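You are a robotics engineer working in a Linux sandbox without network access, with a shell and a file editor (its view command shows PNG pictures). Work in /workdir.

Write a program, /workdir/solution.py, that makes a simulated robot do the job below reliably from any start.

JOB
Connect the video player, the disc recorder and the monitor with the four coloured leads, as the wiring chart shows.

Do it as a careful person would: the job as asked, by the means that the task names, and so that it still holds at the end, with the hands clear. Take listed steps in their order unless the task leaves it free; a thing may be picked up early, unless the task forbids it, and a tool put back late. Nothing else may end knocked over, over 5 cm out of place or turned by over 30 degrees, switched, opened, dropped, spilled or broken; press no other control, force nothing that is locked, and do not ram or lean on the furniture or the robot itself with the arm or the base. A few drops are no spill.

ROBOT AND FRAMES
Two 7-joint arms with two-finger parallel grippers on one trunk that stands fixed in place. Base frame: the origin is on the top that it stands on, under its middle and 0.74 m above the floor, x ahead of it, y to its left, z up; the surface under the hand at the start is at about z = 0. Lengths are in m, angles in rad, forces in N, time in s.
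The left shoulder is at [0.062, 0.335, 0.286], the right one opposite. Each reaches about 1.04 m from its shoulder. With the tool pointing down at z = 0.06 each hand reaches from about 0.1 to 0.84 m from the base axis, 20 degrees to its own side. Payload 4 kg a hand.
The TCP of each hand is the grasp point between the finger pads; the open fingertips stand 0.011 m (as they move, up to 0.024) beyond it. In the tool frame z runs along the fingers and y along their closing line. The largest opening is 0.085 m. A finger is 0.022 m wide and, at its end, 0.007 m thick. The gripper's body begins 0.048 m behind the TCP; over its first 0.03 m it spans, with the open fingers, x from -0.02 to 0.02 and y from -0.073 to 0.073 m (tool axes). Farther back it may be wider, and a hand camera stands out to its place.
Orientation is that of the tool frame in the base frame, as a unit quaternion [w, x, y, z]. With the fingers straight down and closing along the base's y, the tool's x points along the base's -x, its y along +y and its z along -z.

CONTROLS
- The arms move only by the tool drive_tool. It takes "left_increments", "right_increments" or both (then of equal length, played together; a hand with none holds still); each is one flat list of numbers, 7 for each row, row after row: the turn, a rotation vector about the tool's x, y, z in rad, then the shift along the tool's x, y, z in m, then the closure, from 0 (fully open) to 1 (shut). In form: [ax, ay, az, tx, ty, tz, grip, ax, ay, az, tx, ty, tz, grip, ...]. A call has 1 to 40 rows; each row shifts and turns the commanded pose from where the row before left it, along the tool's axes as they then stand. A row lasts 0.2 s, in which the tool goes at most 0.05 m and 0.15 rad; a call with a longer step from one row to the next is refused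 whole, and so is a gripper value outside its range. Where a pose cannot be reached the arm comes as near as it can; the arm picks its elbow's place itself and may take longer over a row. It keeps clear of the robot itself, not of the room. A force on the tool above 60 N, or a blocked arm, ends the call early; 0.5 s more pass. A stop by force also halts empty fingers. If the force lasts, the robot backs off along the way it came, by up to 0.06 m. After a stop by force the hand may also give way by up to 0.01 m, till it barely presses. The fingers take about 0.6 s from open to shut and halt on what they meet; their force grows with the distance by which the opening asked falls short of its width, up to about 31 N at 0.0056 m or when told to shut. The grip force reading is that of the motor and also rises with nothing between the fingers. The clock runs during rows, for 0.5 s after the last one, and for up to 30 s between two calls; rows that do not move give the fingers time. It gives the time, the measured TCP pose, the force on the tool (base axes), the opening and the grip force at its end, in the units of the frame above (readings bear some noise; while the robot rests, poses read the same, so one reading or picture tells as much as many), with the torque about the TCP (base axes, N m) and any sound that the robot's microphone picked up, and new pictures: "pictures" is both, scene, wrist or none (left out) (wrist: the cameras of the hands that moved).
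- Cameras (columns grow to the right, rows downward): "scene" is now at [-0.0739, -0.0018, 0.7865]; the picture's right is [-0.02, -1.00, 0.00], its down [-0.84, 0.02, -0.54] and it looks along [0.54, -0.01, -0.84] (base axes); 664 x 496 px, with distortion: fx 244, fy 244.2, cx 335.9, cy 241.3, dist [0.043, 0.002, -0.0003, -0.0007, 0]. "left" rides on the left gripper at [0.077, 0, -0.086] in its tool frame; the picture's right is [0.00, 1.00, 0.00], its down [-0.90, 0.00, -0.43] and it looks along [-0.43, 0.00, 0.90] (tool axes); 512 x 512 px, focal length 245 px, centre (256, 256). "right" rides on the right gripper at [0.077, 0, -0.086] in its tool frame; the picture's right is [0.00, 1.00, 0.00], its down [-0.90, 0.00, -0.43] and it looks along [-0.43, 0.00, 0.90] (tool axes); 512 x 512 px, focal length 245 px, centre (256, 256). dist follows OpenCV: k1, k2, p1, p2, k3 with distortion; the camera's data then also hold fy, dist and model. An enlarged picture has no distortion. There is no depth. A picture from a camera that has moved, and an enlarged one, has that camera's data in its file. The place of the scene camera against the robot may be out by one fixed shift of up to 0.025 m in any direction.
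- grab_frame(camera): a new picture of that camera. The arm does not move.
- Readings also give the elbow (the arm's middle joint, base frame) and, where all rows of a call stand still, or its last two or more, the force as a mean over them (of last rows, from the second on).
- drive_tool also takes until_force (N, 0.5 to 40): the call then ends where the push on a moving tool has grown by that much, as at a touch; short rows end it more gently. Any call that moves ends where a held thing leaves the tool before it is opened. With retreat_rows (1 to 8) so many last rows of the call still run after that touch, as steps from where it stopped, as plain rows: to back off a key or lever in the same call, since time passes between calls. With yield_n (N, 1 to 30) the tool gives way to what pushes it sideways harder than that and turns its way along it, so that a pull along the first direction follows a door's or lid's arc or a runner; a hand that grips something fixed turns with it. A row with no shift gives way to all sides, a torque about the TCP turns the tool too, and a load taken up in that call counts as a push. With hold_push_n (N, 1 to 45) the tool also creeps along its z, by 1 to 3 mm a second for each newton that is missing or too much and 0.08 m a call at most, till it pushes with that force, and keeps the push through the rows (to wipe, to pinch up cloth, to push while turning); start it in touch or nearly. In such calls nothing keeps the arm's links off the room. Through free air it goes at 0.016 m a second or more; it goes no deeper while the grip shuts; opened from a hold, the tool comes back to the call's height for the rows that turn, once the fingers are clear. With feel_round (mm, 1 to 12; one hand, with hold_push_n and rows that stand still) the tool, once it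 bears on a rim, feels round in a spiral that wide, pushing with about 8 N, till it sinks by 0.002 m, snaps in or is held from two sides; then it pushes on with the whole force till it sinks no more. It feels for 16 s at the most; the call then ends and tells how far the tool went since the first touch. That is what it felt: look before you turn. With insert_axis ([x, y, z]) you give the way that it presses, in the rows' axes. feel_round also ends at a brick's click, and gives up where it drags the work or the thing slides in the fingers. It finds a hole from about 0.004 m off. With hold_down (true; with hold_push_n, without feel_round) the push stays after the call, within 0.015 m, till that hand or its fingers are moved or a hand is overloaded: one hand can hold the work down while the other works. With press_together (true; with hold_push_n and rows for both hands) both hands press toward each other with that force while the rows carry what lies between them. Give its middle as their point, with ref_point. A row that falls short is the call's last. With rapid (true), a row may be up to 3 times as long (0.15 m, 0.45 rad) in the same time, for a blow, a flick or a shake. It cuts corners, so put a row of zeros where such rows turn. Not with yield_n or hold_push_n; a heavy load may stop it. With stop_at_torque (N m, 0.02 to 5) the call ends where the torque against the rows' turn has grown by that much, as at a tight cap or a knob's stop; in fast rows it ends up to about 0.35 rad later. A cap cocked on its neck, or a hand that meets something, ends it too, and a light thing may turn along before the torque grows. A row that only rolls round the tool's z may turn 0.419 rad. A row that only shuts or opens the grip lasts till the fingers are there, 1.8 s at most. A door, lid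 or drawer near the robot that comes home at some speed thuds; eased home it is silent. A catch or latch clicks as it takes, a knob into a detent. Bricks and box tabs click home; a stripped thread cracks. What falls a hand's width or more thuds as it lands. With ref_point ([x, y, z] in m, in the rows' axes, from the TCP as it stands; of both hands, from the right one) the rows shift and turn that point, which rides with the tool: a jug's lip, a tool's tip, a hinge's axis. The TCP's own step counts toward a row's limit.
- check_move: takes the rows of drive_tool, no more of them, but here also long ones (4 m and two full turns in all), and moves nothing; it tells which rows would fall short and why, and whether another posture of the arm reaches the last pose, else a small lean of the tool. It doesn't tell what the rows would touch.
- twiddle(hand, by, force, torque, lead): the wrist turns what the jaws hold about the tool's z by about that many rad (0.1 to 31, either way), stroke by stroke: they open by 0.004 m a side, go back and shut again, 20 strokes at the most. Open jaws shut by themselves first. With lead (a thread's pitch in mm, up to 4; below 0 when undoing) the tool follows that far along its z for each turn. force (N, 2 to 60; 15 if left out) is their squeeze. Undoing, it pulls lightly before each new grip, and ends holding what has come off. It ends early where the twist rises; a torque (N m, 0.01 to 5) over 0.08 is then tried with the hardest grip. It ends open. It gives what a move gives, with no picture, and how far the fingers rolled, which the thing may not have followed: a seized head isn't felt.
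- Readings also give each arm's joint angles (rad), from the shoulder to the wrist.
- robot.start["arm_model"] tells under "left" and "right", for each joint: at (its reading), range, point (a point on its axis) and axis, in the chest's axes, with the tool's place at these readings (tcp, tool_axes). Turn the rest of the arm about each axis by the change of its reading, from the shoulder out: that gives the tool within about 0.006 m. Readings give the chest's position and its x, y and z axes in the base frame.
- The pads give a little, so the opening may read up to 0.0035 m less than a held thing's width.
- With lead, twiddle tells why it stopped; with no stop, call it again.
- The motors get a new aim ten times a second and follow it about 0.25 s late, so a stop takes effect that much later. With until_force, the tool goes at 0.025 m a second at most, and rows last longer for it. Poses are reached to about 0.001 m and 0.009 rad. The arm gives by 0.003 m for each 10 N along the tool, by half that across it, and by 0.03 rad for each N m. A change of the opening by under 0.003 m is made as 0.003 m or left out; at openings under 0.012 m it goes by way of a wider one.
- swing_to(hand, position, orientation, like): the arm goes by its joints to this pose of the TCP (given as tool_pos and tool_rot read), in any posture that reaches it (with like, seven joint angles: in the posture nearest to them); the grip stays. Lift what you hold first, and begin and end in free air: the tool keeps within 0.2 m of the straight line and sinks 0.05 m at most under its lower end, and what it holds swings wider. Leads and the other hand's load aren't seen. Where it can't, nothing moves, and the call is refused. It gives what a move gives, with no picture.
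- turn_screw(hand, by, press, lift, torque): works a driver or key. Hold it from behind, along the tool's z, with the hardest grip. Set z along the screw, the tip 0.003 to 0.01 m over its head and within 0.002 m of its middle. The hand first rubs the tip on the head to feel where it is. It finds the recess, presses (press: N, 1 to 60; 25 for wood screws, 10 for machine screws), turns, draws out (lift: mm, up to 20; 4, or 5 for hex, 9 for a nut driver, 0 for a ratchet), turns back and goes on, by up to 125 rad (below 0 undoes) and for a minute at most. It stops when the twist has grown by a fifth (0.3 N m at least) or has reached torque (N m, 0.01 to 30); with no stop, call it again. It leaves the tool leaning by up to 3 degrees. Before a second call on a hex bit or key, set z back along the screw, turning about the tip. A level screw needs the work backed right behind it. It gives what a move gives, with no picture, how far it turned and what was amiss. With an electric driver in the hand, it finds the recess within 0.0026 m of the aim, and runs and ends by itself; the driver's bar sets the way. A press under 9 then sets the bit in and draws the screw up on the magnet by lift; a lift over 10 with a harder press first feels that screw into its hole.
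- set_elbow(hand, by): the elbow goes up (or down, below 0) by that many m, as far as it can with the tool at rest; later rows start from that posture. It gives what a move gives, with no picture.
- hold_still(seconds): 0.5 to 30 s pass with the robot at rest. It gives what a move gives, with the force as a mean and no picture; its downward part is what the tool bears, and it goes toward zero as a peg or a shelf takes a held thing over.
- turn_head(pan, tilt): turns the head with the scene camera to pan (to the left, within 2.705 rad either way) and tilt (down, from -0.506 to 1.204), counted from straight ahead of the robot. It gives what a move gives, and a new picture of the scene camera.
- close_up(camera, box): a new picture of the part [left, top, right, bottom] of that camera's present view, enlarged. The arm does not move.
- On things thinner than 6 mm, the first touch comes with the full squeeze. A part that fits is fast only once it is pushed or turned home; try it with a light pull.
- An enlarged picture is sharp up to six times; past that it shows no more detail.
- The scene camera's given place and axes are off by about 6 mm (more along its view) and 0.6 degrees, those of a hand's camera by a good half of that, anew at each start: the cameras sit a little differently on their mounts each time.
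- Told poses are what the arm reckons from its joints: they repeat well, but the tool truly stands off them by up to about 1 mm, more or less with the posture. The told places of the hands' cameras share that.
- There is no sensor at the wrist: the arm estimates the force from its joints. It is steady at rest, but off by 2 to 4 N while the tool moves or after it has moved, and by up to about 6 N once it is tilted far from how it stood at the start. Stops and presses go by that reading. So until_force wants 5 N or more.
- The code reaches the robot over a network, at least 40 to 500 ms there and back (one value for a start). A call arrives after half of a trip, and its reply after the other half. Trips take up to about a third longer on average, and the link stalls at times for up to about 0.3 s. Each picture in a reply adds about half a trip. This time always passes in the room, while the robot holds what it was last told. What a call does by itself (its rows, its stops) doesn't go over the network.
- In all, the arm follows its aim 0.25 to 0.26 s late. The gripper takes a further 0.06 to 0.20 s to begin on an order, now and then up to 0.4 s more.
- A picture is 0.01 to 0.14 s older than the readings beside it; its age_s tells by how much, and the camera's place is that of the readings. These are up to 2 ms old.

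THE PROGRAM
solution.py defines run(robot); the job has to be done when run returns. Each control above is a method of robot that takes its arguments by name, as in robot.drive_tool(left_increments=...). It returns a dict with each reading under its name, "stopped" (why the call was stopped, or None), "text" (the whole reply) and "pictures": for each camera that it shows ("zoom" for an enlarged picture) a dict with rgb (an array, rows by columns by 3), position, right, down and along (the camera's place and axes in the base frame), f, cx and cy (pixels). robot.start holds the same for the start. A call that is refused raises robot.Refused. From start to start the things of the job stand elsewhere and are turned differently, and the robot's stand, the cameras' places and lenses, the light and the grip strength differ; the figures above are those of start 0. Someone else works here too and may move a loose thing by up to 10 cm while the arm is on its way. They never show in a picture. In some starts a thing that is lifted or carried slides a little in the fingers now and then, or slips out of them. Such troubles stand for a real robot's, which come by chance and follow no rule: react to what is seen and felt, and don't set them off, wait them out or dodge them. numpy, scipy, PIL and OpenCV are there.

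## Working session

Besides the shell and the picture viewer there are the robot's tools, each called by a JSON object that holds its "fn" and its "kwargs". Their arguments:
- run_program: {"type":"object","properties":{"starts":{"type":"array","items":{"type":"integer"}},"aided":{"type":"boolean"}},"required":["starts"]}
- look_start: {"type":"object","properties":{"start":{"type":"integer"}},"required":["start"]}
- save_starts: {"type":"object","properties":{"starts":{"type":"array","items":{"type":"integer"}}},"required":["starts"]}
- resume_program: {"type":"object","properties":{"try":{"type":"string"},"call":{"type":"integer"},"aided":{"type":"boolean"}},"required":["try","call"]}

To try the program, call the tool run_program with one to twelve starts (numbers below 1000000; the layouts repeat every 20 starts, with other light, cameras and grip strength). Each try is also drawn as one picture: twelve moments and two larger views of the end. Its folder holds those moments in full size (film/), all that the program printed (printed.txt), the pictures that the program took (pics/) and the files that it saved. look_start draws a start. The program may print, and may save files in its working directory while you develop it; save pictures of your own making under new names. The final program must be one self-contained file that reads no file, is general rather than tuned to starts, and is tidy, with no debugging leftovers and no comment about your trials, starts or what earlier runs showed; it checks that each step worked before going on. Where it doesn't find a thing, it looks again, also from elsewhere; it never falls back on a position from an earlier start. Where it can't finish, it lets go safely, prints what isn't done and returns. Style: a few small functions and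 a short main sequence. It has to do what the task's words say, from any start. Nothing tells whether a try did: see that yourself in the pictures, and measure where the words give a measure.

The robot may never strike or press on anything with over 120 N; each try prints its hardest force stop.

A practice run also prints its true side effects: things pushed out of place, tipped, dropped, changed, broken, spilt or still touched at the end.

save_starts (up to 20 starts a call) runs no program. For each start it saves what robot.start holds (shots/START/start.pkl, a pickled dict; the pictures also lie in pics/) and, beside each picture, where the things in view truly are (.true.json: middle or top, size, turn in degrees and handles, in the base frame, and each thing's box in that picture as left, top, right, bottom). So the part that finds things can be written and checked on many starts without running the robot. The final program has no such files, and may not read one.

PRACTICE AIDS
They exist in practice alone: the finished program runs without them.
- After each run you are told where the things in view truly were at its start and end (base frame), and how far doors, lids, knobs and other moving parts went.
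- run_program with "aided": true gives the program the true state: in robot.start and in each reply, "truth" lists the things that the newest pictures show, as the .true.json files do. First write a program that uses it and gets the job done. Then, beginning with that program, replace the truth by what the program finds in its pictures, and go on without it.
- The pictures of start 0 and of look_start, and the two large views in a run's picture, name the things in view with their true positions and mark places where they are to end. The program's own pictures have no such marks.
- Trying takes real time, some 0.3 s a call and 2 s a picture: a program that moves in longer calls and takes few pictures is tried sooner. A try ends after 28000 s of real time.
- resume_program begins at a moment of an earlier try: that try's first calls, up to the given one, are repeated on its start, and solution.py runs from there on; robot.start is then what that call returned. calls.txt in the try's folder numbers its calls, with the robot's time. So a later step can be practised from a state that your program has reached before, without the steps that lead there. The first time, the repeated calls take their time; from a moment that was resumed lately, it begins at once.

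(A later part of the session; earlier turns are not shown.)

{"fn": "run_program", "kwargs": {"starts": [20,21,22,23,24,25,26,27,28,29,30,32]}}

```text
start 20: the program ran to its end; ended at 1708 s after 901 calls; force stops 4, the hardest at 78 N; side effects: none; picture: runs/027_start20/film.png
truly, at the start (base frame, m): yellow lead middle [0.397, 0.128, 0.003]; yellow plug middle [0.379, 0.35, 0.006], turned 5.0 degrees; yellow plug middle [0.427, -0.092, 0.006], turned -169.0 degrees; white lead middle [0.407, -0.053, 0.004]; white plug middle [0.433, 0.152, 0.006], turned -162.0 degrees; white plug middle [0.356, -0.264, 0.006], turned 1.0 degrees; red lead middle [0.369, -0.023, 0.003]; red plug middle [0.372, 0.196, 0.006], turned -16.0 degrees; red plug middle [0.414, -0.24, 0.006], turned -169.0 degrees; blue lead middle [0.24, -0.124, 0.003]; blue plug middle [0.215, 0.098, 0.006], turned 7.0 degrees; blue plug middle [0.261, -0.346, 0.006], turned -175.0 degrees; video monitor middle [0.585, -0.344, 0.117], turned -89.0 degrees; disc recorder middle [0.585, -0.075, 0.055], turned -90.0 degrees; video player middle [0.585, 0.27, 0.05], turned -90.0 degrees
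truly, at the end (base frame, m): yellow lead middle [0.289, 0.102, 0.014]; yellow plug middle [0.236, 0.267, 0.006], turned -43.0 degrees; yellow plug middle [0.463, 0.03, 0.042], turned -91.0 degrees; white lead middle [0.315, 0.067, 0.019]; white plug middle [0.426, 0.203, 0.042], turned 85.0 degrees; white plug middle [0.391, -0.059, 0.009], turned -65.0 degrees; red lead middle [0.34, 0.033, 0.019]; red plug middle [0.422, 0.154, 0.042], turned -94.0 degrees; red plug middle [0.463, -0.07, 0.042], turned -96.0 degrees; blue lead middle [0.377, -0.149, 0.028]; blue plug middle [0.463, -0.135, 0.042], turned -89.0 degrees; video player middle [0.559, 0.28, 0.05], turned -96.0 degrees
Setback: the red lead does not lie as it seemed
Setback: the red lead does not lie as it seemed
Setback: the yellow lead does not lie as it seemed
Setback: the yellow lead does not lie as it seemed
Setback: the yellow lead does not lie as it seemed
Setback: the yellow lead does not lie as it seemed
Setback: the yellow lead does not lie as it seemed
Setback: the yellow lead does not lie as it seemed
Setback: the yellow plug did not click into the player
Setback: there is no room for the fingers at the yellow plug
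Setback: the fingers did not get down to the table
Setback: the fingers did not get down to the table
Setback: the way to the player's yellow socket is blocked
Setback: the way to the recorder's yellow socket is blocked
Setback: the way to the player's yellow socket is blocked
Setback: the way to the player's yellow socket is blocked
Setback: the way to the player's yellow socket is blocked
Setback: the way to the player's yellow socket is blocked
Setback: the way to the player's yellow socket is blocked
Setback: the way to the player's yellow socket is blocked
Setback: the way to the player's yellow socket is blocked
Setback: the way to the player's yellow socket is blocked
Setback: the way to the player's yellow socket is blocked
Not done: the yellow plug is not in the player.
Not done: the yellow plug is not in the recorder.

start 21: the program ran to its end; ended at 506 s after 251 calls; force stops 0; side effects: none; picture: runs/027_start21/film.png
truly, at the start (base frame, m): yellow lead middle [0.413, 0.111, 0.003]; yellow plug middle [0.369, 0.327, 0.006], turned 17.0 degrees; yellow plug middle [0.424, -0.111, 0.006], turned -177.0 degrees; white lead middle [0.385, 0.016, 0.003]; white plug middle [0.371, 0.237, 0.006], turned 1.0 degrees; white plug middle [0.408, -0.205, 0.006], turned -175.0 degrees; red lead middle [0.3, 0.111, 0.003]; red plug middle [0.298, 0.334, 0.006], turned 1.0 degrees; red plug middle [0.298, -0.112, 0.006], turned 179.0 degrees; blue lead middle [0.199, -0.011, 0.003]; blue plug middle [0.189, 0.212, 0.006], turned 3.0 degrees; blue plug middle [0.204, -0.234, 0.006], turned -179.0 degrees; video player middle [0.552, 0.272, 0.05], turned -92.0 degrees; disc recorder middle [0.571, -0.076, 0.055], turned -92.0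 degrees; video monitor middle [0.55, -0.351, 0.117], turned -91.0 degrees
truly, at the end (base frame, m): yellow lead middle [0.332, 0.122, 0.023]; yellow plug middle [0.428, 0.236, 0.042], turned 87.0 degrees; yellow plug middle [0.454, 0.035, 0.042], turned -93.0 degrees; white lead middle [0.33, 0.082, 0.02]; white plug middle [0.427, 0.186, 0.042], turned 87.0 degrees; white plug middle [0.452, -0.015, 0.042], turned -99.0 degrees; red lead middle [0.34, 0.062, 0.023]; red plug middle [0.425, 0.136, 0.042], turned 88.0 degrees; red plug middle [0.45, -0.065, 0.042], turned -95.0 degrees; blue lead middle [0.322, -0.2, 0.021]; blue plug middle [0.447, -0.13, 0.042], turned -91.0 degrees; blue plug middle [0.429, -0.278, 0.042], turned -94.0 degrees; video monitor middle [0.55, -0.35, 0.117], turned -91.0 degrees; video player middle [0.552, 0.272, 0.05], turned -92.0 degrees

start 22: the program ran to its end; ended at 451 s after 252 calls; force stops 0; side effects: none; picture: runs/027_start22/film.png
truly, at the start (base frame, m): yellow lead middle [0.408, 0.133, 0.003]; yellow plug middle [0.382, 0.354, 0.006], turned 7.0 degrees; yellow plug middle [0.429, -0.089, 0.006], turned -174.0 degrees; white lead middle [0.337, 0.056, 0.003]; white plug middle [0.365, 0.278, 0.006], turned -7.0 degrees; white plug middle [0.305, -0.164, 0.006], turned 172.0 degrees; red lead middle [0.275, -0.046, 0.003]; red plug middle [0.311, 0.174, 0.006], turned -9.0 degrees; red plug middle [0.236, -0.266, 0.006], turned 169.0 degrees; blue lead middle [0.215, -0.058, 0.003]; blue plug middle [0.244, 0.163, 0.006], turned -7.0 degrees; blue plug middle [0.182, -0.279, 0.006], turned 171.0 degrees; video player middle [0.562, 0.28, 0.05], turned -84.0 degrees; disc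 recorder middle [0.569, -0.08, 0.055], turned -88.0 degrees; video monitor middle [0.527, -0.384, 0.117], turned -110.0 degrees
truly, at the end (base frame, m): yellow lead middle [0.334, 0.124, 0.023]; yellow plug middle [0.444, 0.228, 0.042], turned -86.0 degrees; yellow plug middle [0.444, 0.021, 0.042], turned -89.0 degrees; white lead middle [0.337, 0.07, 0.023]; white plug middle [0.449, 0.178, 0.042], turned -83.0 degrees; white plug middle [0.446, -0.029, 0.042], turned -89.0 degrees; red lead middle [0.34, 0.021, 0.023]; red plug middle [0.454, 0.128, 0.042], turned -82.0 degrees; red plug middle [0.447, -0.078, 0.042], turned -91.0 degrees; blue lead middle [0.325, -0.197, 0.023]; blue plug middle [0.449, -0.143, 0.042], turned -90.0 degrees; blue plug middle [0.436, -0.276, 0.042], turned -112.0 degrees; video monitor middle [0.527, -0.384, 0.117], turned -110.0 degrees; video player middle [0.562, 0.28, 0.05], turned -84.0 degrees

start 23: the program ran to its end; ended at 481 s after 232 calls; force stops 0; side effects: none; picture: runs/027_start23/film.png
truly, at the start (base frame, m): yellow lead middle [0.381, 0.233, 0.003]; yellow plug middle [0.397, 0.456, 0.006], turned -4.0 degrees; yellow plug middle [0.36, 0.011, 0.006], turned 175.0 degrees; white lead middle [0.279, 0.053, 0.003]; white plug middle [0.249, 0.273, 0.006], turned 8.0 degrees; white plug middle [0.305, -0.169, 0.006], turned -173.0 degrees; red lead middle [0.25, 0.137, 0.003]; red plug middle [0.214, 0.357, 0.006], turned 10.0 degrees; red plug middle [0.282, -0.084, 0.006], turned -172.0 degrees; blue lead middle [0.183, 0.006, 0.003]; blue plug middle [0.182, 0.229, 0.006], turned 0.0 degrees; blue plug middle [0.18, -0.217, 0.006], turned 179.0 degrees; video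 monitor middle [0.504, -0.25, 0.117], turned -98.0 degrees; video player middle [0.568, 0.372, 0.05], turned -83.0 degrees; disc recorder middle [0.565, 0.026, 0.055], turned -88.0 degrees
truly, at the end (base frame, m): yellow lead middle [0.334, 0.22, 0.021]; yellow plug middle [0.451, 0.318, 0.042], turned -83.0 degrees; yellow plug middle [0.439, 0.126, 0.042], turned 96.0 degrees; white lead middle [0.337, 0.165, 0.023]; white plug middle [0.457, 0.268, 0.042], turned -82.0 degrees; white plug middle [0.441, 0.076, 0.042], turned -89.0 degrees; red lead middle [0.341, 0.123, 0.024]; red plug middle [0.463, 0.219, 0.042], turned -81.0 degrees; red plug middle [0.443, 0.026, 0.042], turned -89.0 degrees; blue lead middle [0.304, -0.085, 0.022]; blue plug middle [0.446, -0.039, 0.042], turned -89.0 degrees; blue plug middle [0.394, -0.163, 0.042], turned -102.0 degrees; video monitor middle [0.504, -0.25, 0.117], turned -98.0 degrees; video player middle [0.568, 0.372, 0.05], turned -83.0 degrees

start 24: the program ran to its end; ended at 390 s after 229 calls; force stops 0; side effects: none; picture: runs/027_start24/film.png
truly, at the start (base frame, m): yellow lead middle [0.332, 0.111, 0.003]; yellow plug middle [0.274, 0.326, 0.006], turned 15.0 degrees; yellow plug middle [0.385, -0.105, 0.006], turned -166.0 degrees; white lead middle [0.248, 0.073, 0.003]; white plug middle [0.234, 0.296, 0.006], turned 4.0 degrees; white plug middle [0.257, -0.15, 0.006], turned -178.0 degrees; red lead middle [0.272, -0.001, 0.003]; red plug middle [0.263, 0.222, 0.006], turned 3.0 degrees; red plug middle [0.278, -0.224, 0.006], turned -179.0 degrees; blue lead middle [0.179, 0.05, 0.003]; blue plug middle [0.188, 0.273, 0.006], turned -2.0 degrees; blue plug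 middle [0.165, -0.173, 0.006], turned 176.0 degrees; disc recorder middle [0.535, -0.075, 0.055], turned -90.0 degrees; video monitor middle [0.502, -0.349, 0.117], turned -100.0 degrees; video player middle [0.522, 0.268, 0.05], turned -94.0 degrees; leaflet middle [0.784, 0.0, 0.133], turned 90.0 degrees
truly, at the end (base frame, m): yellow lead middle [0.296, 0.133, 0.021]; yellow plug middle [0.398, 0.236, 0.042], turned 81.0 degrees; yellow plug middle [0.413, 0.03, 0.042], turned -92.0 degrees; white lead middle [0.294, 0.08, 0.022]; white plug middle [0.395, 0.186, 0.042], turned -91.0 degrees; white plug middle [0.413, -0.02, 0.042], turned -89.0 degrees; red lead middle [0.294, 0.031, 0.02]; red plug middle [0.391, 0.136, 0.042], turned 85.0 degrees; red plug middle [0.413, -0.07, 0.042], turned -101.0 degrees; blue lead middle [0.285, -0.188, 0.022]; blue plug middle [0.413, -0.135, 0.042], turned -93.0 degrees; blue plug middle [0.393, -0.26, 0.042], turned -104.0 degrees; video monitor middle [0.502, -0.349, 0.117], turned -100.0 degrees; video player middle [0.522, 0.268, 0.05], turned -94.0 degrees; disc recorder middle [0.535, -0.075, 0.055], turned -90.0 degrees

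start 25: the program ran to its end; ended at 447 s after 238 calls; force stops 0; side effects: none; picture: runs/027_start25/film.png
truly, at the start (base frame, m): yellow lead middle [0.409, 0.029, 0.003]; yellow plug middle [0.393, 0.252, 0.006], turned 4.0 degrees; yellow plug middle [0.42, -0.194, 0.006], turned -177.0 degrees; white lead middle [0.369, 0.11, 0.003]; white plug middle [0.367, 0.333, 0.006], turned 0.0 degrees; white plug middle [0.366, -0.113, 0.006], turned 179.0 degrees; red lead middle [0.337, -0.055, 0.003]; red plug middle [0.299, 0.164, 0.006], turned 10.0 degrees; red plug middle [0.372, -0.276, 0.006], turned -172.0 degrees; blue lead middle [0.213, 0.093, 0.003]; blue plug middle [0.206, 0.316, 0.006], turned 2.0 degrees; blue plug middle [0.217, -0.13, 0.006], turned -179.0 degrees; disc recorder middle [0.585, -0.075, 0.055], turned -90.0 degrees; video monitor middle [0.584, -0.339, 0.117], turned -90.0 degrees; video player middle [0.559, 0.279, 0.05], turned -87.0 degrees
truly, at the end (base frame, m): yellow lead middle [0.341, 0.121, 0.025]; yellow plug middle [0.44, 0.232, 0.042], turned -87.0 degrees; yellow plug middle [0.464, 0.03, 0.042], turned -91.0 degrees; white lead middle [0.342, 0.076, 0.025]; white plug middle [0.442, 0.182, 0.042], turned -86.0 degrees; white plug middle [0.464, -0.02, 0.042], turned -90.0 degrees; red lead middle [0.344, 0.028, 0.021]; red plug middle [0.445, 0.132, 0.042], turned -86.0 degrees; red plug middle [0.463, -0.07, 0.042], turned -92.0 degrees; blue lead middle [0.372, -0.225, 0.019]; blue plug middle [0.463, -0.135, 0.042], turned 89.0 degrees; blue plug middle [0.507, -0.297, 0.042], turned 94.0 degrees; video player middle [0.559, 0.279, 0.05], turned -87.0 degrees; video monitor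 middle [0.627, -0.371, 0.117], turned -92.0 degrees

start 26: the program ran to its end; ended at 505 s after 255 calls; force stops 0; side effects: none; picture: runs/027_start26/film.png
truly, at the start (base frame, m): yellow lead middle [0.355, 0.061, 0.003]; yellow plug middle [0.391, 0.281, 0.006], turned -9.0 degrees; yellow plug middle [0.32, -0.16, 0.006], turned 174.0 degrees; white lead middle [0.4, 0.104, 0.003]; white plug middle [0.437, 0.323, 0.006], turned -10.0 degrees; white plug middle [0.358, -0.116, 0.006], turned 169.0 degrees; red lead middle [0.299, -0.003, 0.003]; red plug middle [0.317, 0.219, 0.006], turned -2.0 degrees; red plug middle [0.272, -0.225, 0.006], turned 173.0 degrees; blue lead middle [0.268, -0.026, 0.003]; blue plug middle [0.207, 0.188, 0.006], turned 16.0 degrees; blue plug middle [0.327, -0.24, 0.006], turned -162.0 degrees; video player middle [0.582, 0.263, 0.05], turned -92.0 degrees; disc recorder middle [0.569, -0.078, 0.055], turned -90.0 degrees; video monitor middle [0.578, -0.338, 0.117], turned -91.0 degrees
truly, at the end (base frame, m): yellow lead middle [0.369, 0.09, 0.02]; yellow plug middle [0.459, 0.228, 0.042], turned 87.0 degrees; yellow plug middle [0.447, 0.026, 0.042], turned 75.0 degrees; white lead middle [0.343, 0.087, 0.021]; white plug middle [0.457, 0.178, 0.042], turned -92.0 degrees; white plug middle [0.447, -0.023, 0.042], turned -91.0 degrees; red lead middle [0.355, 0.043, 0.022]; red plug middle [0.455, 0.128, 0.042], turned -83.0 degrees; red plug middle [0.447, -0.073, 0.042], turned -91.0 degrees; blue lead middle [0.389, -0.128, 0.036]; blue plug middle [0.447, -0.138, 0.042], turned -92.0 degrees; blue plug middle [0.457, -0.265, 0.042], turned -93.0 degrees; video monitor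 middle [0.578, -0.338, 0.117], turned -91.0 degrees; video player middle [0.582, 0.263, 0.05], turned -92.0 degrees
Setback: the right hand does not hold what it should

start 27: the program ran to its end; ended at 448 s after 237 calls; force stops 0; side effects: none; picture: runs/027_start27/film.png
truly, at the start (base frame, m): yellow lead middle [0.369, 0.058, 0.003]; yellow plug middle [0.356, 0.28, 0.006], turned 3.0 degrees; yellow plug middle [0.377, -0.165, 0.006], turned -178.0 degrees; white lead middle [0.416, 0.173, 0.003]; white plug middle [0.403, 0.396, 0.006], turned 3.0 degrees; white plug middle [0.424, -0.05, 0.006], turned -178.0 degrees; red lead middle [0.319, -0.055, 0.003]; red plug middle [0.296, 0.166, 0.006], turned 7.0 degrees; red plug middle [0.339, -0.278, 0.006], turned -175.0 degrees; blue lead middle [0.174, -0.041, 0.003]; blue plug middle [0.221, 0.177, 0.006], turned -12.0 degrees; blue plug middle [0.124, -0.258, 0.006], turned 167.0 degrees; video player middle [0.557, 0.264, 0.05], turned -88.0 degrees; disc recorder middle [0.577, -0.075, 0.055], turned -87.0 degrees; video monitor middle [0.578, -0.35, 0.117], turned -92.0 degrees
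truly, at the end (base frame, m): yellow lead middle [0.333, 0.115, 0.022]; yellow plug middle [0.437, 0.221, 0.042], turned 91.0 degrees; yellow plug middle [0.45, 0.025, 0.042], turned -91.0 degrees; white lead middle [0.334, 0.071, 0.021]; white plug middle [0.438, 0.171, 0.042], turned 78.0 degrees; white plug middle [0.453, -0.025, 0.042], turned -89.0 degrees; red lead middle [0.337, 0.012, 0.021]; red plug middle [0.44, 0.121, 0.042], turned -86.0 degrees; red plug middle [0.455, -0.075, 0.042], turned -88.0 degrees; blue lead middle [0.365, -0.159, 0.027]; blue plug middle [0.458, -0.14, 0.042], turned -87.0 degrees; blue plug middle [0.461, -0.273, 0.042], turned 94.0 degrees; video monitor middle [0.579, -0.349, 0.117], turned -93.0 degrees; video player middle [0.557, 0.264, 0.05], turned -88.0 degrees

start 28: the program ran to its end; ended at 511 s after 281 calls; force stops 0; side effects: none; picture: runs/027_start28/film.png
truly, at the start (base frame, m): yellow lead middle [0.373, 0.23, 0.003]; yellow plug middle [0.351, 0.452, 0.006], turned 6.0 degrees; yellow plug middle [0.389, 0.008, 0.006], turned -176.0 degrees; white lead middle [0.235, 0.047, 0.004]; white plug middle [0.269, 0.267, 0.006], turned -5.0 degrees; white plug middle [0.195, -0.172, 0.006], turned 170.0 degrees; red lead middle [0.247, 0.117, 0.003]; red plug middle [0.245, 0.34, 0.006], turned 1.0 degrees; red plug middle [0.25, -0.106, 0.006], turned 179.0 degrees; blue lead middle [0.151, 0.053, 0.003]; blue plug middle [0.188, 0.273, 0.006], turned -9.0 degrees; blue plug middle [0.111, -0.166, 0.006], turned 169.0 degrees; disc recorder middle [0.53, -0.028, 0.055], turned -92.0 degrees; video player middle [0.539, 0.311, 0.05], turned -90.0 degrees; video monitor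 middle [0.463, -0.323, 0.117], turned -114.0 degrees
truly, at the end (base frame, m): yellow lead middle [0.303, 0.18, 0.02]; yellow plug middle [0.417, 0.271, 0.042], turned -86.0 degrees; yellow plug middle [0.412, 0.082, 0.042], turned -93.0 degrees; white lead middle [0.308, 0.105, 0.022]; white plug middle [0.417, 0.221, 0.042], turned 89.0 degrees; white plug middle [0.41, 0.031, 0.042], turned -93.0 degrees; red lead middle [0.301, 0.079, 0.022]; red plug middle [0.418, 0.171, 0.042], turned -88.0 degrees; red plug middle [0.409, -0.018, 0.042], turned -93.0 degrees; blue lead middle [0.314, -0.074, 0.028]; blue plug middle [0.407, -0.083, 0.042], turned -91.0 degrees; blue plug middle [0.381, -0.209, 0.042], turned 65.0 degrees; video monitor middle [0.464, -0.323, 0.117], turned -114.0 degrees; video player middle [0.539, 0.311, 0.05], turned -90.0 degrees
Setback: the yellow lead does not lie as it seemed

start 29: the program ran to its end; ended at 1696 s after 742 calls; force stops 9, the hardest at 82 N; side effects: av player was pushed out of place; picture: runs/027_start29/film.png
truly, at the start (base frame, m): yellow lead middle [0.365, 0.193, 0.003]; yellow plug middle [0.386, 0.415, 0.006], turned -5.0 degrees; yellow plug middle [0.341, -0.028, 0.006], turned 174.0 degrees; white lead middle [0.289, 0.211, 0.003]; white plug middle [0.288, 0.434, 0.006], turned 0.0 degrees; white plug middle [0.286, -0.012, 0.006], turned 179.0 degrees; red lead middle [0.168, 0.047, 0.003]; red plug middle [0.208, 0.265, 0.006], turned -6.0 degrees; red plug middle [0.121, -0.171, 0.006], turned 168.0 degrees; blue lead middle [0.165, 0.174, 0.003]; blue plug middle [0.184, -0.048, 0.006], turned -172.0 degrees; video player middle [0.535, 0.37, 0.05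], turned -90.0 degrees; disc recorder middle [0.526, 0.017, 0.055], turned -92.0 degrees; video monitor middle [0.509, -0.257, 0.117], turned -98.0 degrees
truly, at the end (base frame, m): yellow lead middle [0.225, 0.183, 0.037]; yellow plug middle [0.32, 0.237, 0.042], turned -34.0 degrees; yellow plug middle [0.34, 0.112, 0.042], turned -104.0 degrees; white lead middle [0.241, 0.114, 0.017]; white plug middle [0.359, 0.205, 0.042], turned -35.0 degrees; white plug middle [0.34, 0.063, 0.042], turned -95.0 degrees; red lead middle [0.261, 0.078, 0.034]; red plug middle [0.388, 0.172, 0.006], turned -84.0 degrees; red plug middle [0.337, 0.013, 0.042], turned -95.0 degrees; blue lead middle [0.247, 0.047, 0.009]; blue plug middle [0.366, 0.18, 0.014], turned 126.0 degrees; blue plug middle [0.293, -0.115, 0.006], turned 85.0 degrees; disc recorder middle [0.462, 0.005, 0.055], turned -91.0 degrees; video monitor middle [0.503, -0.37, 0.117], turned -64.0 degrees
Setback: the right arm was stopped on its way
Setback: the right arm was stopped on its way
Setback: the right arm was stopped on its way
Setback: the right arm was stopped on its way
Setback: the left arm was stopped on its way
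Setback: the left arm was stopped on its way
Setback: the fingers did not get down to the table
Setback: there is no room for the fingers at the blue plug
Setback: the blue lead does not lie as it seemed
Setback: the blue lead does not lie as it seemed
Setback: the way to the monitor's blue socket is blocked
Setback: the blue plug is not where it was
Setback: the way to the monitor's blue socket is blocked
Setback: the way to the monitor's blue socket is blocked
Setback: there is no room for the fingers at the blue plug
Setback: the blue lead does not lie as it seemed
Setback: the way to the monitor's blue socket is blocked
Setback: the way to the monitor's blue socket is blocked
Setback: the way to the monitor's blue socket is blocked
Setback: the way to the monitor's blue socket is blocked
Setback: the left arm was stopped on its way
Setback: the way to the monitor's blue socket is blocked
Setback: the way to the monitor's blue socket is blocked
Not done: the blue plug is not in the monitor.
Not done: the blue plug is not in the recorder.

start 30: the program ran to its end; ended at 2076 s after 930 calls; force stops 1, the hardest at 60 N; side effects: none; picture: runs/027_start30/film.png
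truly, at the start (base frame, m): yellow lead middle [0.391, 0.114, 0.003]; yellow plug middle [0.37, 0.336, 0.006], turned 4.0 degrees; yellow plug middle [0.41, -0.108, 0.006], turned -175.0 degrees; white lead middle [0.401, 0.005, 0.003]; white plug middle [0.425, 0.227, 0.006], turned -6.0 degrees; white plug middle [0.372, -0.216, 0.006], turned 172.0 degrees; red lead middle [0.26, 0.054, 0.003]; red plug middle [0.223, 0.274, 0.006], turned 10.0 degrees; red plug middle [0.293, -0.166, 0.006], turned -172.0 degrees; blue lead middle [0.193, -0.161, 0.003]; blue plug middle [0.189, 0.062, 0.006], turned 1.0 degrees; blue plug middle [0.192, -0.384, 0.006], turned 180.0 degrees; video player middle [0.587, 0.266, 0.05], turned -89.0 degrees; video monitor middle [0.571, -0.353, 0.117], turned -96.0 degrees; disc recorder middle [0.567, -0.083, 0.055], turned -89.0 degrees
truly, at the end (base frame, m): yellow lead middle [0.346, 0.129, 0.019]; yellow plug middle [0.465, 0.223, 0.042], turned 90.0 degrees; yellow plug middle [0.444, 0.021, 0.042], turned 95.0 degrees; white lead middle [0.352, 0.085, 0.022]; white plug middle [0.466, 0.174, 0.042], turned -89.0 degrees; white plug middle [0.445, -0.03, 0.042], turned -91.0 degrees; red lead middle [0.346, 0.025, 0.023]; red plug middle [0.467, 0.123, 0.042], turned -87.0 degrees; red plug middle [0.446, -0.079, 0.042], turned -90.0 degrees; blue lead middle [0.297, -0.192, 0.02]; blue plug middle [0.447, -0.145, 0.042], turned -88.0 degrees; blue plug middle [0.371, -0.255, 0.006], turned -65.0 degrees; video monitor middle [0.596, -0.354, 0.117], turned -88.0 degrees; disc recorder middle [0.568, -0.082, 0.055], turned -89.0 degrees
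Setback: the left hand does not hold what it should
Setback: the left hand does not hold what it should
Setback: the left hand does not hold what it should
Setback: the right arm was stopped on its way
Setback: the right arm was stopped on its way
Setback: the right arm was stopped on its way
Setback: the left hand does not hold what it should
Setback: the right hand does not hold what it should
Setback: the right hand does not hold what it should
Setback: the right hand does not hold what it should
Setback: the right hand does not hold what it should
Setback: the left hand does not hold what it should
Setback: the left hand does not hold what it should
Not done: the blue plug is not in the monitor.

start 32: the program ran to its end; ended at 478 s after 226 calls; force stops 0; side effects: none; picture: runs/027_start32/film.png
truly, at the start (base frame, m): yellow lead middle [0.38, 0.093, 0.003]; yellow plug middle [0.363, 0.316, 0.006], turned 4.0 degrees; yellow plug middle [0.392, -0.129, 0.006], turned -176.0 degrees; white lead middle [0.31, -0.004, 0.003]; white plug middle [0.341, 0.214, 0.006], turned -1.0 degrees; white plug middle [0.278, -0.223, 0.006], turned 173.0 degrees; red lead middle [0.344, 0.014, 0.003]; red plug middle [0.286, 0.229, 0.006], turned 7.0 degrees; red plug middle [0.402, -0.201, 0.006], turned -164.0 degrees; blue lead middle [0.193, -0.074, 0.003]; blue plug middle [0.221, 0.147, 0.006], turned -7.0 degrees; blue plug middle [0.161, -0.295, 0.006], turned 171.0 degrees; disc recorder middle [0.585, -0.075, 0.055], turned -90.0 degrees; video monitor middle [0.583, -0.354, 0.117], turned -90.0 degrees; video player middle [0.559, 0.275, 0.05], turned -91.0 degrees
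truly, at the end (base frame, m): yellow lead middle [0.341, 0.127, 0.022]; yellow plug middle [0.436, 0.237, 0.042], turned 88.0 degrees; yellow plug middle [0.463, 0.03, 0.042], turned -85.0 degrees; white lead middle [0.341, 0.075, 0.02]; white plug middle [0.435, 0.187, 0.042], turned 84.0 degrees; white plug middle [0.463, -0.02, 0.042], turned -92.0 degrees; red lead middle [0.343, 0.046, 0.022]; red plug middle [0.434, 0.137, 0.042], turned 88.0 degrees; red plug middle [0.463, -0.07, 0.042], turned -94.0 degrees; blue lead middle [0.347, -0.212, 0.021]; blue plug middle [0.463, -0.135, 0.042], turned 96.0 degrees; blue plug middle [0.462, -0.284, 0.042], turned 94.0 degrees; video monitor middle [0.584, -0.354, 0.117], turned -90.0 degrees; video player middle [0.559, 0.275, 0.05], turned -91.0 degrees
```

```bash
cd /workdir; grep -v -E "brace|down |hold$|depth|rank|job |gripped|dragged|pinch" runs/027_start20/notes.txt | awk '!($3=="follow" && $NF<0.003) && !($4=="follow" && $NF<0.003)' | cut -c1-170 | head -70
```

```text
  20 t= 36.5 survey 6 25 0.401 {recorder:[0.474 -0.0749 0.0003] player:[0.475 0.269 -0.0060] monitor:[0.473 -0.344 0.0027]} [[-0.0007 0.0039 0.0033 0.0102 -0.0045 -0.0026
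  22 t= 36.5 follow player 2 0.0031
  22 t= 36.5 follow monitor 0 0.0047
  22 t= 36.5 drag white right -0.473 plug [0.432 0.150] 109 at [0.433 0.149] -30 0.350 [-0.120 0.0600] 0.0000
  37 t= 68.4 follow player 2 0.0034
  37 t= 68.4 follow monitor 0 0.0046
  39 t= 77.8 hover [0.214 0.0950] 96 0.0500
  52 t= 99.1 standoff 0.533 [-0.0010 -0.0006 -0.0000]
  54 t=104.8 push snap [0.0132 0.0001 0.0008] [-12 2.060 1.120]
  63 t=117.1 follow player 2 0.0033
  63 t=117.1 follow recorder 6 0.0031
  63 t=117.1 follow monitor 0 0.0046
  63 t=117.1 drag yellow right -1.078 plug [0.429 -0.0915] -79 at [0.425 -0.0851] -45 0.350 [-0.120 0.0000] -0.700
  76 t=142.2 follow player 2 0.0031
  76 t=142.2 follow monitor 0 0.0056
  78 t=149.2 hover [0.367 -0.206] -99 0.0108
  91 t=169.8 standoff 0.650 [0.0004 0.0010 0.0000]
  93 t=174.5 push snap [0.0108 0.0000 0.0004] [-7.290 -1.920 2.170]
 102 t=186.5 follow recorder 4 0.0034
 102 t=186.5 follow monitor 0 0.0049
 104 t=193.2 hover [0.411 -0.234] -68 0.0500
 118 t=214.5 standoff 0.450 [0.0004 0.0002 0.0000]
 120 t=219.0 push snap [0.0106 0.0005 0.0008] [-7.110 -1.490 1.770]
 129 t=231.0 follow player 2 0.0030
 129 t=231.0 follow recorder 2 0.0035
 129 t=231.0 follow monitor 0 0.0047
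 132 t=240.8 hover [0.260 -0.334] -90 0.0500
 145 t=262.1 standoff 0.231 [0.0011 -0.0008 0.0000]
 147 t=267.3 push snap [0.0127 -0.0004 0.0000] [-11 1.330 0.820]
 156 t=280.4 follow player 2 0.0032
 156 t=280.4 follow recorder 2 0.0036
 158 t=288.9 hover [0.311 0.218] 118 0.0198
 171 t=311.5 standoff 0.673 [0.0008 0.0009 0.0000]
 173 t=316.2 push snap [0.0112 -0.0002 0.0012] [-9.390 -1.070 0.750]
 182 t=329.2 follow player 1 0.0035
 182 t=329.2 follow recorder 2 0.0038
 184 t=335.4 hover [0.379 0.333] 92 0.0500
 197 t=357.0 standoff 0.632 [-0.0000 -0.0002 0.0000]
 199 t=361.8 push snap [0.0119 -0.0002 0.0007] [-9.870 -0.360 1.370]
 207 t=373.0 follow recorder 2 0.0037
 207 t=373.0 drag red left -1.184 plug [0.366 0.210] 69 at [0.323 0.0952] 105 0.150 [-0.0300 0.0300] 0.0000
 209 t=383.6 PRINT Setback: the red lead does not lie as it seemed
 212 t=388.6 follow player 1 0.0032
 212 t=388.6 follow recorder 2 0.0038
 212 t=388.6 drag red right -1.129 plug [0.366 0.210] 69 at [0.354 0.192] 30 0.150 [-0.0900 0.0300] 0.0000
 215 t=399.5 PRINT Setback: the red lead does not lie as it seemed
 219 t=406.4 follow recorder 2 0.0036
 219 t=406.4 drag red left -1.562 plug [0.366 0.210] 69 at [0.304 0.0525] 60 0.150 [0.0000 0.0000] 0.700
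 232 t=429.5 follow recorder 2 0.0035
 232 t=429.5 drag yellow left -1.161 plug [0.312 -0.0960] -125 at [0.352 -0.0225] 90 0.150 [-0.120 0.0600] 0.0000
 239 t=446.4    [drive_tool] None | heard pop
 245 t=456.9 follow player 1 0.0032
 245 t=456.9 follow recorder 2 0.0035
 247 t=464.4 hover [0.225 -0.0872] -94 0.0500
 260 t=485.4 standoff 0.143 [0.0007 -0.0005 0.0000]
 262 t=490.2 push snap [0.0113 0.0000 0.0009] [-8.610 -0.0200 0.530]
 271 t=502.2 drag red left -1.140 plug [0.341 0.224] 57 at [0.283 0.0225] 90 0.150 [0.0900 0.0600] 0.0000
 286 t=535.5 hover [0.337 0.284] 105 0.0474
 298 t=556.2 standoff 0.586 [-0.0004 -0.0000 0.0000]
 300 t=561.2 push snap [0.0116 0.0000 0.0017] [-10 -0.290 0.720]
 318 t=585.3 drag yellow left 1.987 plug [0.207 0.599] 114 at [0.278 0.597] 0.0000 0.150 [0.0600 -0.120] 0.700
 320 t=596.5 PRINT Setback: the yellow lead does not lie as it seemed
 334 t=619.5 drag yellow left -1.366 plug [0.260 0.599] 109 at [0.278 0.597] -180 0.150 [0.0000 -0.120] 0.700
 336 t=625.8 PRINT Setback: the yellow lead does not lie as it seemed
 350 t=646.0 drag yellow left -1.298 plug [0.214 0.599] 113 at [0.263 0.597] -180 0.150 [0.0300 -0.120] 0.700
 352 t=652.3 PRINT Setback: the yellow lead does not lie as it seemed
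 366 t=672.6 drag yellow left -1.549 plug [0.261 0.599] 109 at [0.292 0.597] -180 0.150 [0.0000 -0.120] 0.700
 368 t=679.3 PRINT Setback: the yellow lead does not lie as it seemed
 382 t=699.7 drag yellow left -1.549 plug [0.258 0.599] 110 at [0.292 0.597] -180 0.150 [0.0000 -0.120] 0.700
 384 t=706.3 PRINT Setback: the yellow lead does not lie as it seemed
```

```bash
cd /workdir; cat > tmp/v.sh <<'E'
#!/bin/bash
# v.sh RUN from to
awk -v a=${2:-0} -v b=${3:-9999} '$1>=a && $1<=b' runs/$1/notes.txt | grep -v -E "brace|down |hold$|depth|rank|gripped|dragged|pinch" | awk '!(/follow/ && $NF<0.003 && $(NF-1)>0)' | awk '{k=$1; if (/ job /) {job=$0; next} if (job!="" && !/ drag /) print job; job=""; print}' | cut -c1-${4:-150}
E
chmod +x tmp/v.sh; tmp/v.sh 027_start29 0 260; echo; tmp/v.sh 027_start30 170 330; echo;  grep follow runs/027_start25/notes.txt | grep monitor | cut -c1-100
```

```text
  21 t= 44.6 survey 6 23 0.346 {recorder:[0.416 0.0202 -0.0290] player:[0.423 0.372 0.0070] monitor:[0.400 -0.242 -0.144]} [[0.0029 0.0012 -0.0010 0.0
  23 t= 44.6 follow player 3 0.0033
  23 t= 44.6 follow recorder 6 0.0048
  23 t= 44.6 drag yellow right 0.477 plug [0.383 0.416] 86 at [0.379 0.408] 45 0.350 [-0.0300 -0.0600] -0.700
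  38 t= 80.8 follow player 3 0.0033
  38 t= 80.8 follow recorder 7 0.0035
  38 t= 80.8 job white recorder right -1.500 0.200 0.0000 [0.285 -0.0075] -85 0.900
  40 t= 89.7 hover [0.287 -0.0101] -90 0.0185
  53 t=112.0 standoff 0.564 [0.0011 0.0002 0.0000]
  55 t=118.1 push snap [0.0151 -0.0002 0.0000] [-13 -1.130 -0.0300]
  64 t=131.2 follow player 3 0.0030
  64 t=131.2 follow recorder 5 0.0052
  64 t=131.2 job white player right 1.991 0.450 0.0000 [0.285 0.418] 86 1.400
  67 t=147.4 hover [0.287 0.415] 90 0.0500
  80 t=171.8 standoff 0.638 [0.0017 -0.0011 -0.0000]
  82 t=177.6 push snap [0.0146 0.0010 0.0008] [-13 -2.450 1.150]
  91 t=196.0 follow player 2 0.0040
  91 t=196.0 follow recorder 6 0.0038
  91 t=196.0 job yellow player right 0.115 0.450 0.250 [0.372 0.378] 34 0.600
  94 t=206.9 hover [0.371 0.378] 35 0.0500
 106 t=227.8 standoff 0.555 [0.0006 -0.0002 0.0000]
 108 t=234.0 push snap [0.0148 0.0010 0.0010] [-13 -2.820 1.040]
 116 t=247.6 follow player 1 0.0051
 116 t=247.6 follow recorder 5 0.0036
 116 t=247.6 job red player right -0.706 0.450 0.0000 [0.206 0.261] 80 0.900
 119 t=255.3 hover [0.207 0.262] 83 0.0204
 133 t=281.1 standoff 0.636 [0.0034 0.0023 0.0000]
 135 t=286.6 push snap [0.0175 0.0006 0.0007] [-13 -2.790 1.850]
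 143 t=298.6 follow recorder 6 0.0035
 143 t=298.6 job yellow recorder left -1.789 0.200 0.0000 [0.342 -0.0105] -62 0.700
 146 t=306.9 hover [0.342 -0.0113] -71 0.0500
 159 t=330.0 standoff 0.704 [0.0058 -0.0007 0.0000]
 161 t=336.1 push snap [0.0148 0.0004 0.0007] [-13 -0.610 2.430]
 170 t=354.3 follow recorder 4 0.0061
 170 t=354.3 job red recorder right -0.535 0.330 0.0000 [0.143 -0.0810] -114 1.300
 172 t=364.6 hover [0.144 -0.0826] -114 0.0171
 185 t=387.5 standoff 0.490 [0.0028 0.0015 -0.0000]
 187 t=393.4 push snap [0.0161 0.0001 -0.0011] [-13 -1.230 1.390]
 196 t=405.9 follow recorder 2 0.0033
 196 t=405.9 job blue monitor right 0.125 0.450 -0.250 [0.225 -0.0405] -96 0.900
 198 t=414.8 hover [0.226 -0.0423] -96 0.0500
 210 t=435.4 standoff 0.570 [0.0012 0.0001 -0.0000]
 212 t=441.8 push snap [0.0164 -0.0008 0.0000] [-13 1.520 1.480]
 221 t=453.7 follow recorder 2 0.0034
 221 t=453.7 drag blue right -0.807 plug [0.217 0.198] 97 at [0.243 0.0802] -60 0.150 [0.0000 -0.120] 0.0000
 230 t=479.3    [drive_tool] stopped in row 4 (right hand): the arm was blocked; the commanded pose is now the measured one | heard None
 236 t=490.9 follow recorder 0 0.0000
 236 t=490.9 drag blue right 2.428 plug [0.383 -0.376] 29 at [0.324 -0.403] 165 0.150 [-0.0600 0.0300] 0.0000
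 237 t=522.8    [swing_to] None | heard pop, thud
 238 t=525.9    [swing_to] stopped (right hand): the force on the tool passed its limit at 73 N (the readings are from after the stop); the commanded 
 238 t=525.9 PRINT Setback: the right arm was stopped on its way
 242 t=534.0 follow recorder 0 0.0000
 242 t=534.0 follow monitor 0 0.0000
 242 t=534.0 recheck white -0.0000
 242 t=534.0 recheck red -0.0000
 242 t=534.0 drag blue right 2.418 plug [0.383 -0.375] 29 at [0.376 -0.378] 45 0.350 [-0.0600 0.0000] 0.700
 244 t=548.5    [swing_to] stopped (right hand): the force on the tool passed its limit at 60 N (the readings are from after the stop); the commanded 
 244 t=548.5 PRINT Setback: the right arm was stopped on its way
 248 t=558.2 follow recorder 0 0.0000
 248 t=558.2 follow monitor 0 0.0000
 248 t=558.2 recheck white -0.0000
 248 t=558.2 recheck red -0.0000
 248 t=558.2 drag blue right 3.142 plug [0.383 -0.375] 29 at [0.350 -0.395] 45 0.150 [-0.0600 0.0000] 0.700
 250 t=575.2    [swing_to] stopped (right hand): the force on the tool passed its limit at 74 N (the readings are from after the stop); the commanded 
 250 t=575.2 PRINT Setback: the right arm was stopped on its way
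 254 t=583.7 follow recorder 0 0.0000
 254 t=583.7 follow monitor 0 0.0000
 254 t=583.7 recheck white 0.0016
 254 t=583.7 recheck red -0.0000
 254 t=583.7 drag blue right 3.754 plug [0.380 -0.372] 29 at [0.294 -0.396] 150 0.150 [-0.0300 0.0600] 0.0000
 256 t=602.8    [swing_to] stopped (right hand): the force on the tool passed its limit at 60 N (the readings are from after the stop); the commanded 
 256 t=602.8 PRINT Setback: the right arm was stopped on its way
 260 t=611.7 follow recorder 0 0.0000
 260 t=611.7 follow monitor 0 0.0000
 260 t=611.7 recheck yellow -0.0000
 260 t=611.7 recheck white 0.0017
 260 t=611.7 recheck red -0.0000
 260 t=611.7 drag blue left 1.132 plug [0.381 -0.372] 23 at [0.264 -0.386] -30 0.150 [-0.0300 0.0900] 0.0000

 179 t=381.9 standoff 0.288 [-0.0006 0.0001 -0.0000]
 181 t=397.8 push None [0.0171 0.0059 -0.0010] [-12 -2.920 -0.430]
 189 t=408.3 PRINT Setback: the left hand does not hold what it should
 194 t=417.2 follow monitor 0 0.0008
 194 t=417.2 job blue recorder right -0.562 0.200 0.250 [0.197 0.0135] 103 0.600
 196 t=428.9 hover [0.197 0.0136] 102 0.0500
 208 t=451.9 standoff 0.572 [0.0000 0.0003 0.0000]
 210 t=457.8 push snap [0.0126 0.0007 0.0008] [-11 -1.620 1.810]
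 220 t=478.8 follow monitor 0 0.0011
 220 t=478.8 job white player right -0.438 0.450 0.0000 [0.300 0.315] 74 0.900
 223 t=489.3 hover [0.300 0.315] 79 0.0500
 236 t=514.1 standoff 0.532 [0.0006 0.0008 -0.0000]
 238 t=520.5 push snap [0.0154 0.0010 -0.0002] [-13 -1.140 -0.0200]
 247 t=535.4 follow monitor 0 0.0008
 247 t=535.4 job blue monitor left 0.0506 0.450 0.0000 [0.441 -0.276] 11 0.100
 251 t=547.6 hover [0.443 -0.276] 12 0.0500
 263 t=568.8 standoff 0.423 [0.0012 0.0008 0.0000]
 265 t=586.7 push None [0.0081 0.0148 0.0024] [-9.240 -1.360 0.0200]
 273 t=597.3 PRINT Setback: the left hand does not hold what it should
 278 t=608.4 follow monitor 0 0.0030
 278 t=608.4 job blue monitor left 0.482 0.450 0.0000 [0.440 -0.265] 23 0.100
 282 t=620.1 hover [0.447 -0.263] 23 0.0500
 295 t=645.1 standoff 0.422 [-0.0006 -0.0000 -0.0000]
 297 t=664.4 push None [0.0039 0.0011 0.0020] [-7.800 -1.970 -0.790]
 306 t=677.8 PRINT Setback: the left hand does not hold what it should
 311 t=688.2 follow monitor 0 0.0009
 311 t=688.2 job blue monitor right 3.408 0.450 0.700 [0.441 -0.297] 29 0.600
 313 t=699.2    [swing_to] stopped (right hand): the arm was blocked (hand on something outside); the commanded pose is now the measured one | heard N
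 313 t=699.2 PRINT Setback: the right arm was stopped on its way
 317 t=706.3 follow monitor 0 0.0222
 317 t=706.3 job blue monitor right 2.298 0.450 0.700 [0.441 -0.297] 34 0.500
 319 t=716.9    [swing_to] stopped (right hand): the arm was blocked (hand on something outside); the commanded pose is now the measured one | heard N
 319 t=716.9 PRINT Setback: the right arm was stopped on its way
 323 t=723.9 follow monitor 0 0.0204
 323 t=723.9 drag blue right 0.826 plug [0.441 -0.297] 29 at [0.411 -0.314] 30 0.150 [-0.0300 -0.0300] 0.0000
 325 t=738.0    [swing_to] stopped (right hand): the force on the tool passed its limit at 60 N (the readings are from after the stop); the commanded 
 325 t=738.0 PRINT Setback: the right arm was stopped on its way
 329 t=745.8 follow monitor 0 0.0273
 329 t=745.8 drag blue left 0.269 plug [0.441 -0.297] 23 at [0.384 -0.317] -15 0.150 [-0.0600 0.0000] 0.0000

  22 t= 39.4 follow monitor 0 0.0048
  37 t= 72.1 follow monitor 0 0.0041
  61 t=115.9 follow monitor 0 0.0048
  87 t=161.9 follow monitor 0 0.0046
 112 t=206.7 follow monitor 0 0.0060
 136 t=253.0 follow monitor 0 0.0045
 161 t=296.5 follow monitor 0 0.0046
```

```bash
cd /workdir; head -1 runs/027_start25/notes.txt | cut -c1-200; tmp/v.sh 027_start25 130 260; echo; head -1 runs/027_start30/notes.txt | cut -c1-200; grep "follow monitor" runs/027_start30/notes.txt | head -12; tmp/v.sh 027_start30 160 182; echo;  tmp/v.sh 027_start20 271 320;  tmp/v.sh 027_start20 384 620 | grep -v follow
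```

```text
  20 t= 39.4 survey 6 23 0.341 {recorder:[0.475 -0.0748 -0.0042] player:[0.451 0.272 0.0476] monitor:[0.473 -0.338 -0.0066]} [[-0.0027 -0.0017 0.0057 -0.0012 -0.0004 -0.0011] [0.0026 0.0017 0.0044 0.0
 136 t=253.0 follow monitor 0 0.0045
 136 t=253.0 job white recorder right -2.943 0.200 0.0000 [0.377 -0.135] -39 0.400
 138 t=260.0 hover [0.375 -0.134] -38 0.0500
 151 t=279.6 standoff 0.560 [-0.0008 -0.0002 0.0000]
 153 t=285.5 push snap [0.0153 0.0003 0.0004] [-13 -1.580 2.000]
 161 t=296.5 follow monitor 0 0.0046
 161 t=296.5 job blue monitor left 0.242 0.450 -0.250 [0.217 -0.126] -91 1.000
 163 t=304.0 hover [0.218 -0.128] -89 0.0500
 176 t=327.0 standoff 0.387 [0.0033 -0.0003 0.0000]
 178 t=332.4 push snap [0.0196 0.0005 -0.0027] [-12 1.720 0.650]
 187 t=343.8 job yellow player right -1.863 0.330 0.0000 [0.317 0.266] 40 0.400
 190 t=353.1 hover [0.314 0.267] 45 0.0500
 202 t=373.1 standoff 0.601 [-0.0014 0.0000 0.0000]
 204 t=378.0 push snap [0.0119 0.0011 0.0004] [-9.730 -1.770 1.420]
 213 t=390.6 job blue recorder right -0.873 0.200 0.250 [0.236 0.0690] 103 0.700
 215 t=402.2 hover [0.234 0.0691] 104 0.0194
 227 t=422.1 standoff 0.515 [-0.0012 -0.0002 0.0000]
 229 t=427.7 push snap [0.0160 -0.0002 0.0015] [-13 -0.440 4.330]
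 238 t=446.9 END real 995 s, cpu 54 s

  20 t= 44.9 survey 6 24 0.274 {recorder:[0.457 -0.0857 0.0232] player:[0.477 0.263 0.0151] monitor:[0.487 -0.340 0.250]} [[-0.0010 0.0029 0.0079 -0.0011 -0.0064 0.0037] [-0.0032 0.0019 -0.0001 0.0017
  22 t= 44.9 follow monitor 0 0.0008
  46 t=100.9 follow monitor 0 0.0026
  72 t=153.6 follow monitor 0 0.0218
  86 t=189.0 follow monitor 0 0.0217
 111 t=239.9 follow monitor 0 0.0028
 137 t=291.9 follow monitor 0 0.0223
 163 t=345.4 follow monitor 0 0.0028
 194 t=417.2 follow monitor 0 0.0008
 220 t=478.8 follow monitor 0 0.0011
 247 t=535.4 follow monitor 0 0.0008
 278 t=608.4 follow monitor 0 0.0030
 311 t=688.2 follow monitor 0 0.0009
 163 t=345.4 follow monitor 0 0.0028
 163 t=345.4 job blue monitor left 2.136 0.450 -0.250 [0.192 -0.382] -91 1.400
 166 t=356.8 hover [0.193 -0.382] -89 0.0500
 179 t=381.9 standoff 0.288 [-0.0006 0.0001 -0.0000]
 181 t=397.8 push None [0.0171 0.0059 -0.0010] [-12 -2.920 -0.430]

 271 t=502.2 drag red left -1.140 plug [0.341 0.224] 57 at [0.283 0.0225] 90 0.150 [0.0900 0.0600] 0.0000
 284 t=529.1 job red player left -1.910 0.200 0.0000 [0.338 0.284] 103 0.900
 286 t=535.5 hover [0.337 0.284] 105 0.0474
 298 t=556.2 standoff 0.586 [-0.0004 -0.0000 0.0000]
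 300 t=561.2 push snap [0.0116 0.0000 0.0017] [-10 -0.290 0.720]
 308 t=573.1 follow player 0 0.0000
 310 t=573.1 follow player 0 0.0000
 318 t=585.3 drag yellow left 1.987 plug [0.207 0.599] 114 at [0.278 0.597] 0.0000 0.150 [0.0600 -0.120] 0.700
 320 t=596.5 PRINT Setback: the yellow lead does not lie as it seemed
 384 t=706.3 PRINT Setback: the yellow lead does not lie as it seemed
 398 t=726.8 drag yellow left -1.236 plug [0.254 0.599] 110 at [0.263 0.597] -180 0.150 [0.0000 -0.120] 0.700
 400 t=733.9 PRINT Setback: the yellow lead does not lie as it seemed
 414 t=754.1 drag yellow left -1.142 plug [0.258 0.599] 110 at [0.368 0.215] 15 0.150 [-0.0300 -0.0300] 0.700
 421 t=766.8    [drive_tool] None | heard pop
 428 t=777.5 job yellow player left -2.508 0.200 0.0000 [0.405 0.248] 11 0.200
 430 t=784.1 hover [0.406 0.247] 15 0.0500
 442 t=803.4 standoff 0.618 [0.0000 0.0000 0.0000]
 444 t=811.1 push None [0.0055 0.0002 0.0009] [-9.450 0.830 -0.610]
 450 t=822.8 push None None None
 452 t=833.1 push None None None
 456 t=840.3 PRINT Setback: the yellow plug did not click into the player
 470 t=861.0 job yellow player left -2.821 0.200 0.0000 [0.464 0.228] 0.0000 0.100
 472 t=867.6 hover [0.469 0.232] 3.983 0.0420
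 472 t=867.6 PRINT Setback: there is no room for the fingers at the yellow plug
 486 t=886.8 drag yellow left -0.153 plug [0.464 0.228] 0.0000 at [0.430 0.231] -15 0.150 [-0.0300 0.0300] 0.0000
 500 t=911.7 job yellow player left -3.004 0.200 0.0000 [0.444 0.254] 0.0000 0.100
 502 t=918.5 hover [0.446 0.253] 4.466 0.0322
 503 t=920.2    [drive_tool] stopped in row 2 (left hand): the force on the tool passed its limit at 78 N (the readings are from after the stop); the 
 504 t=921.7    [drive_tool] stopped in row 5 (left hand): the force on the tool passed its limit at 69 N (the readings are from after the stop); the 
 507 t=925.0 job yellow recorder left -2.037 0.200 -0.250 [0.444 0.254] -4.766 0.500
 509 t=932.1 hover [0.446 0.251] 3.384 0.0321
 510 t=933.7    [drive_tool] stopped in row 2 (left hand): the force on the tool passed its limit at 78 N (the readings are from after the stop); the 
 511 t=935.3    [drive_tool] stopped in row 5 (left hand): the force on the tool passed its limit at 69 N (the readings are from after the stop); the 
 514 t=938.9 drag yellow right -0.551 plug [0.444 0.252] -4.766 at [0.383 0.257] 0.0000 0.150 [-0.0300 0.0300] 0.0000
 529 t=968.6 job yellow player right -1.484 0.330 0.0000 [0.390 0.298] 5.730 0.300
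 532 t=978.5 hover [0.390 0.299] 6.901 0.0489
 551 t=1014.4 PRINT Setback: the way to the player's yellow socket is blocked
 555 t=1021.6 job yellow recorder right -0.0716 0.200 0.0000 [0.393 0.300] -10 1.200
 558 t=1032.3 hover [0.393 0.301] -11 0.0500
 579 t=1070.6 PRINT Setback: the way to the recorder's yellow socket is blocked
 583 t=1078.2 drag yellow right -0.292 plug [0.393 0.300] 23 at [0.369 0.289] 30 0.150 [-0.0300 -0.0300] 0.0000
 598 t=1106.6 job yellow player right -1.918 0.330 0.0000 [0.364 0.269] 23 0.200
 601 t=1116.2 hover [0.364 0.269] 20 0.0500
 620 t=1151.9 PRINT Setback: the way to the player's yellow socket is blocked
```

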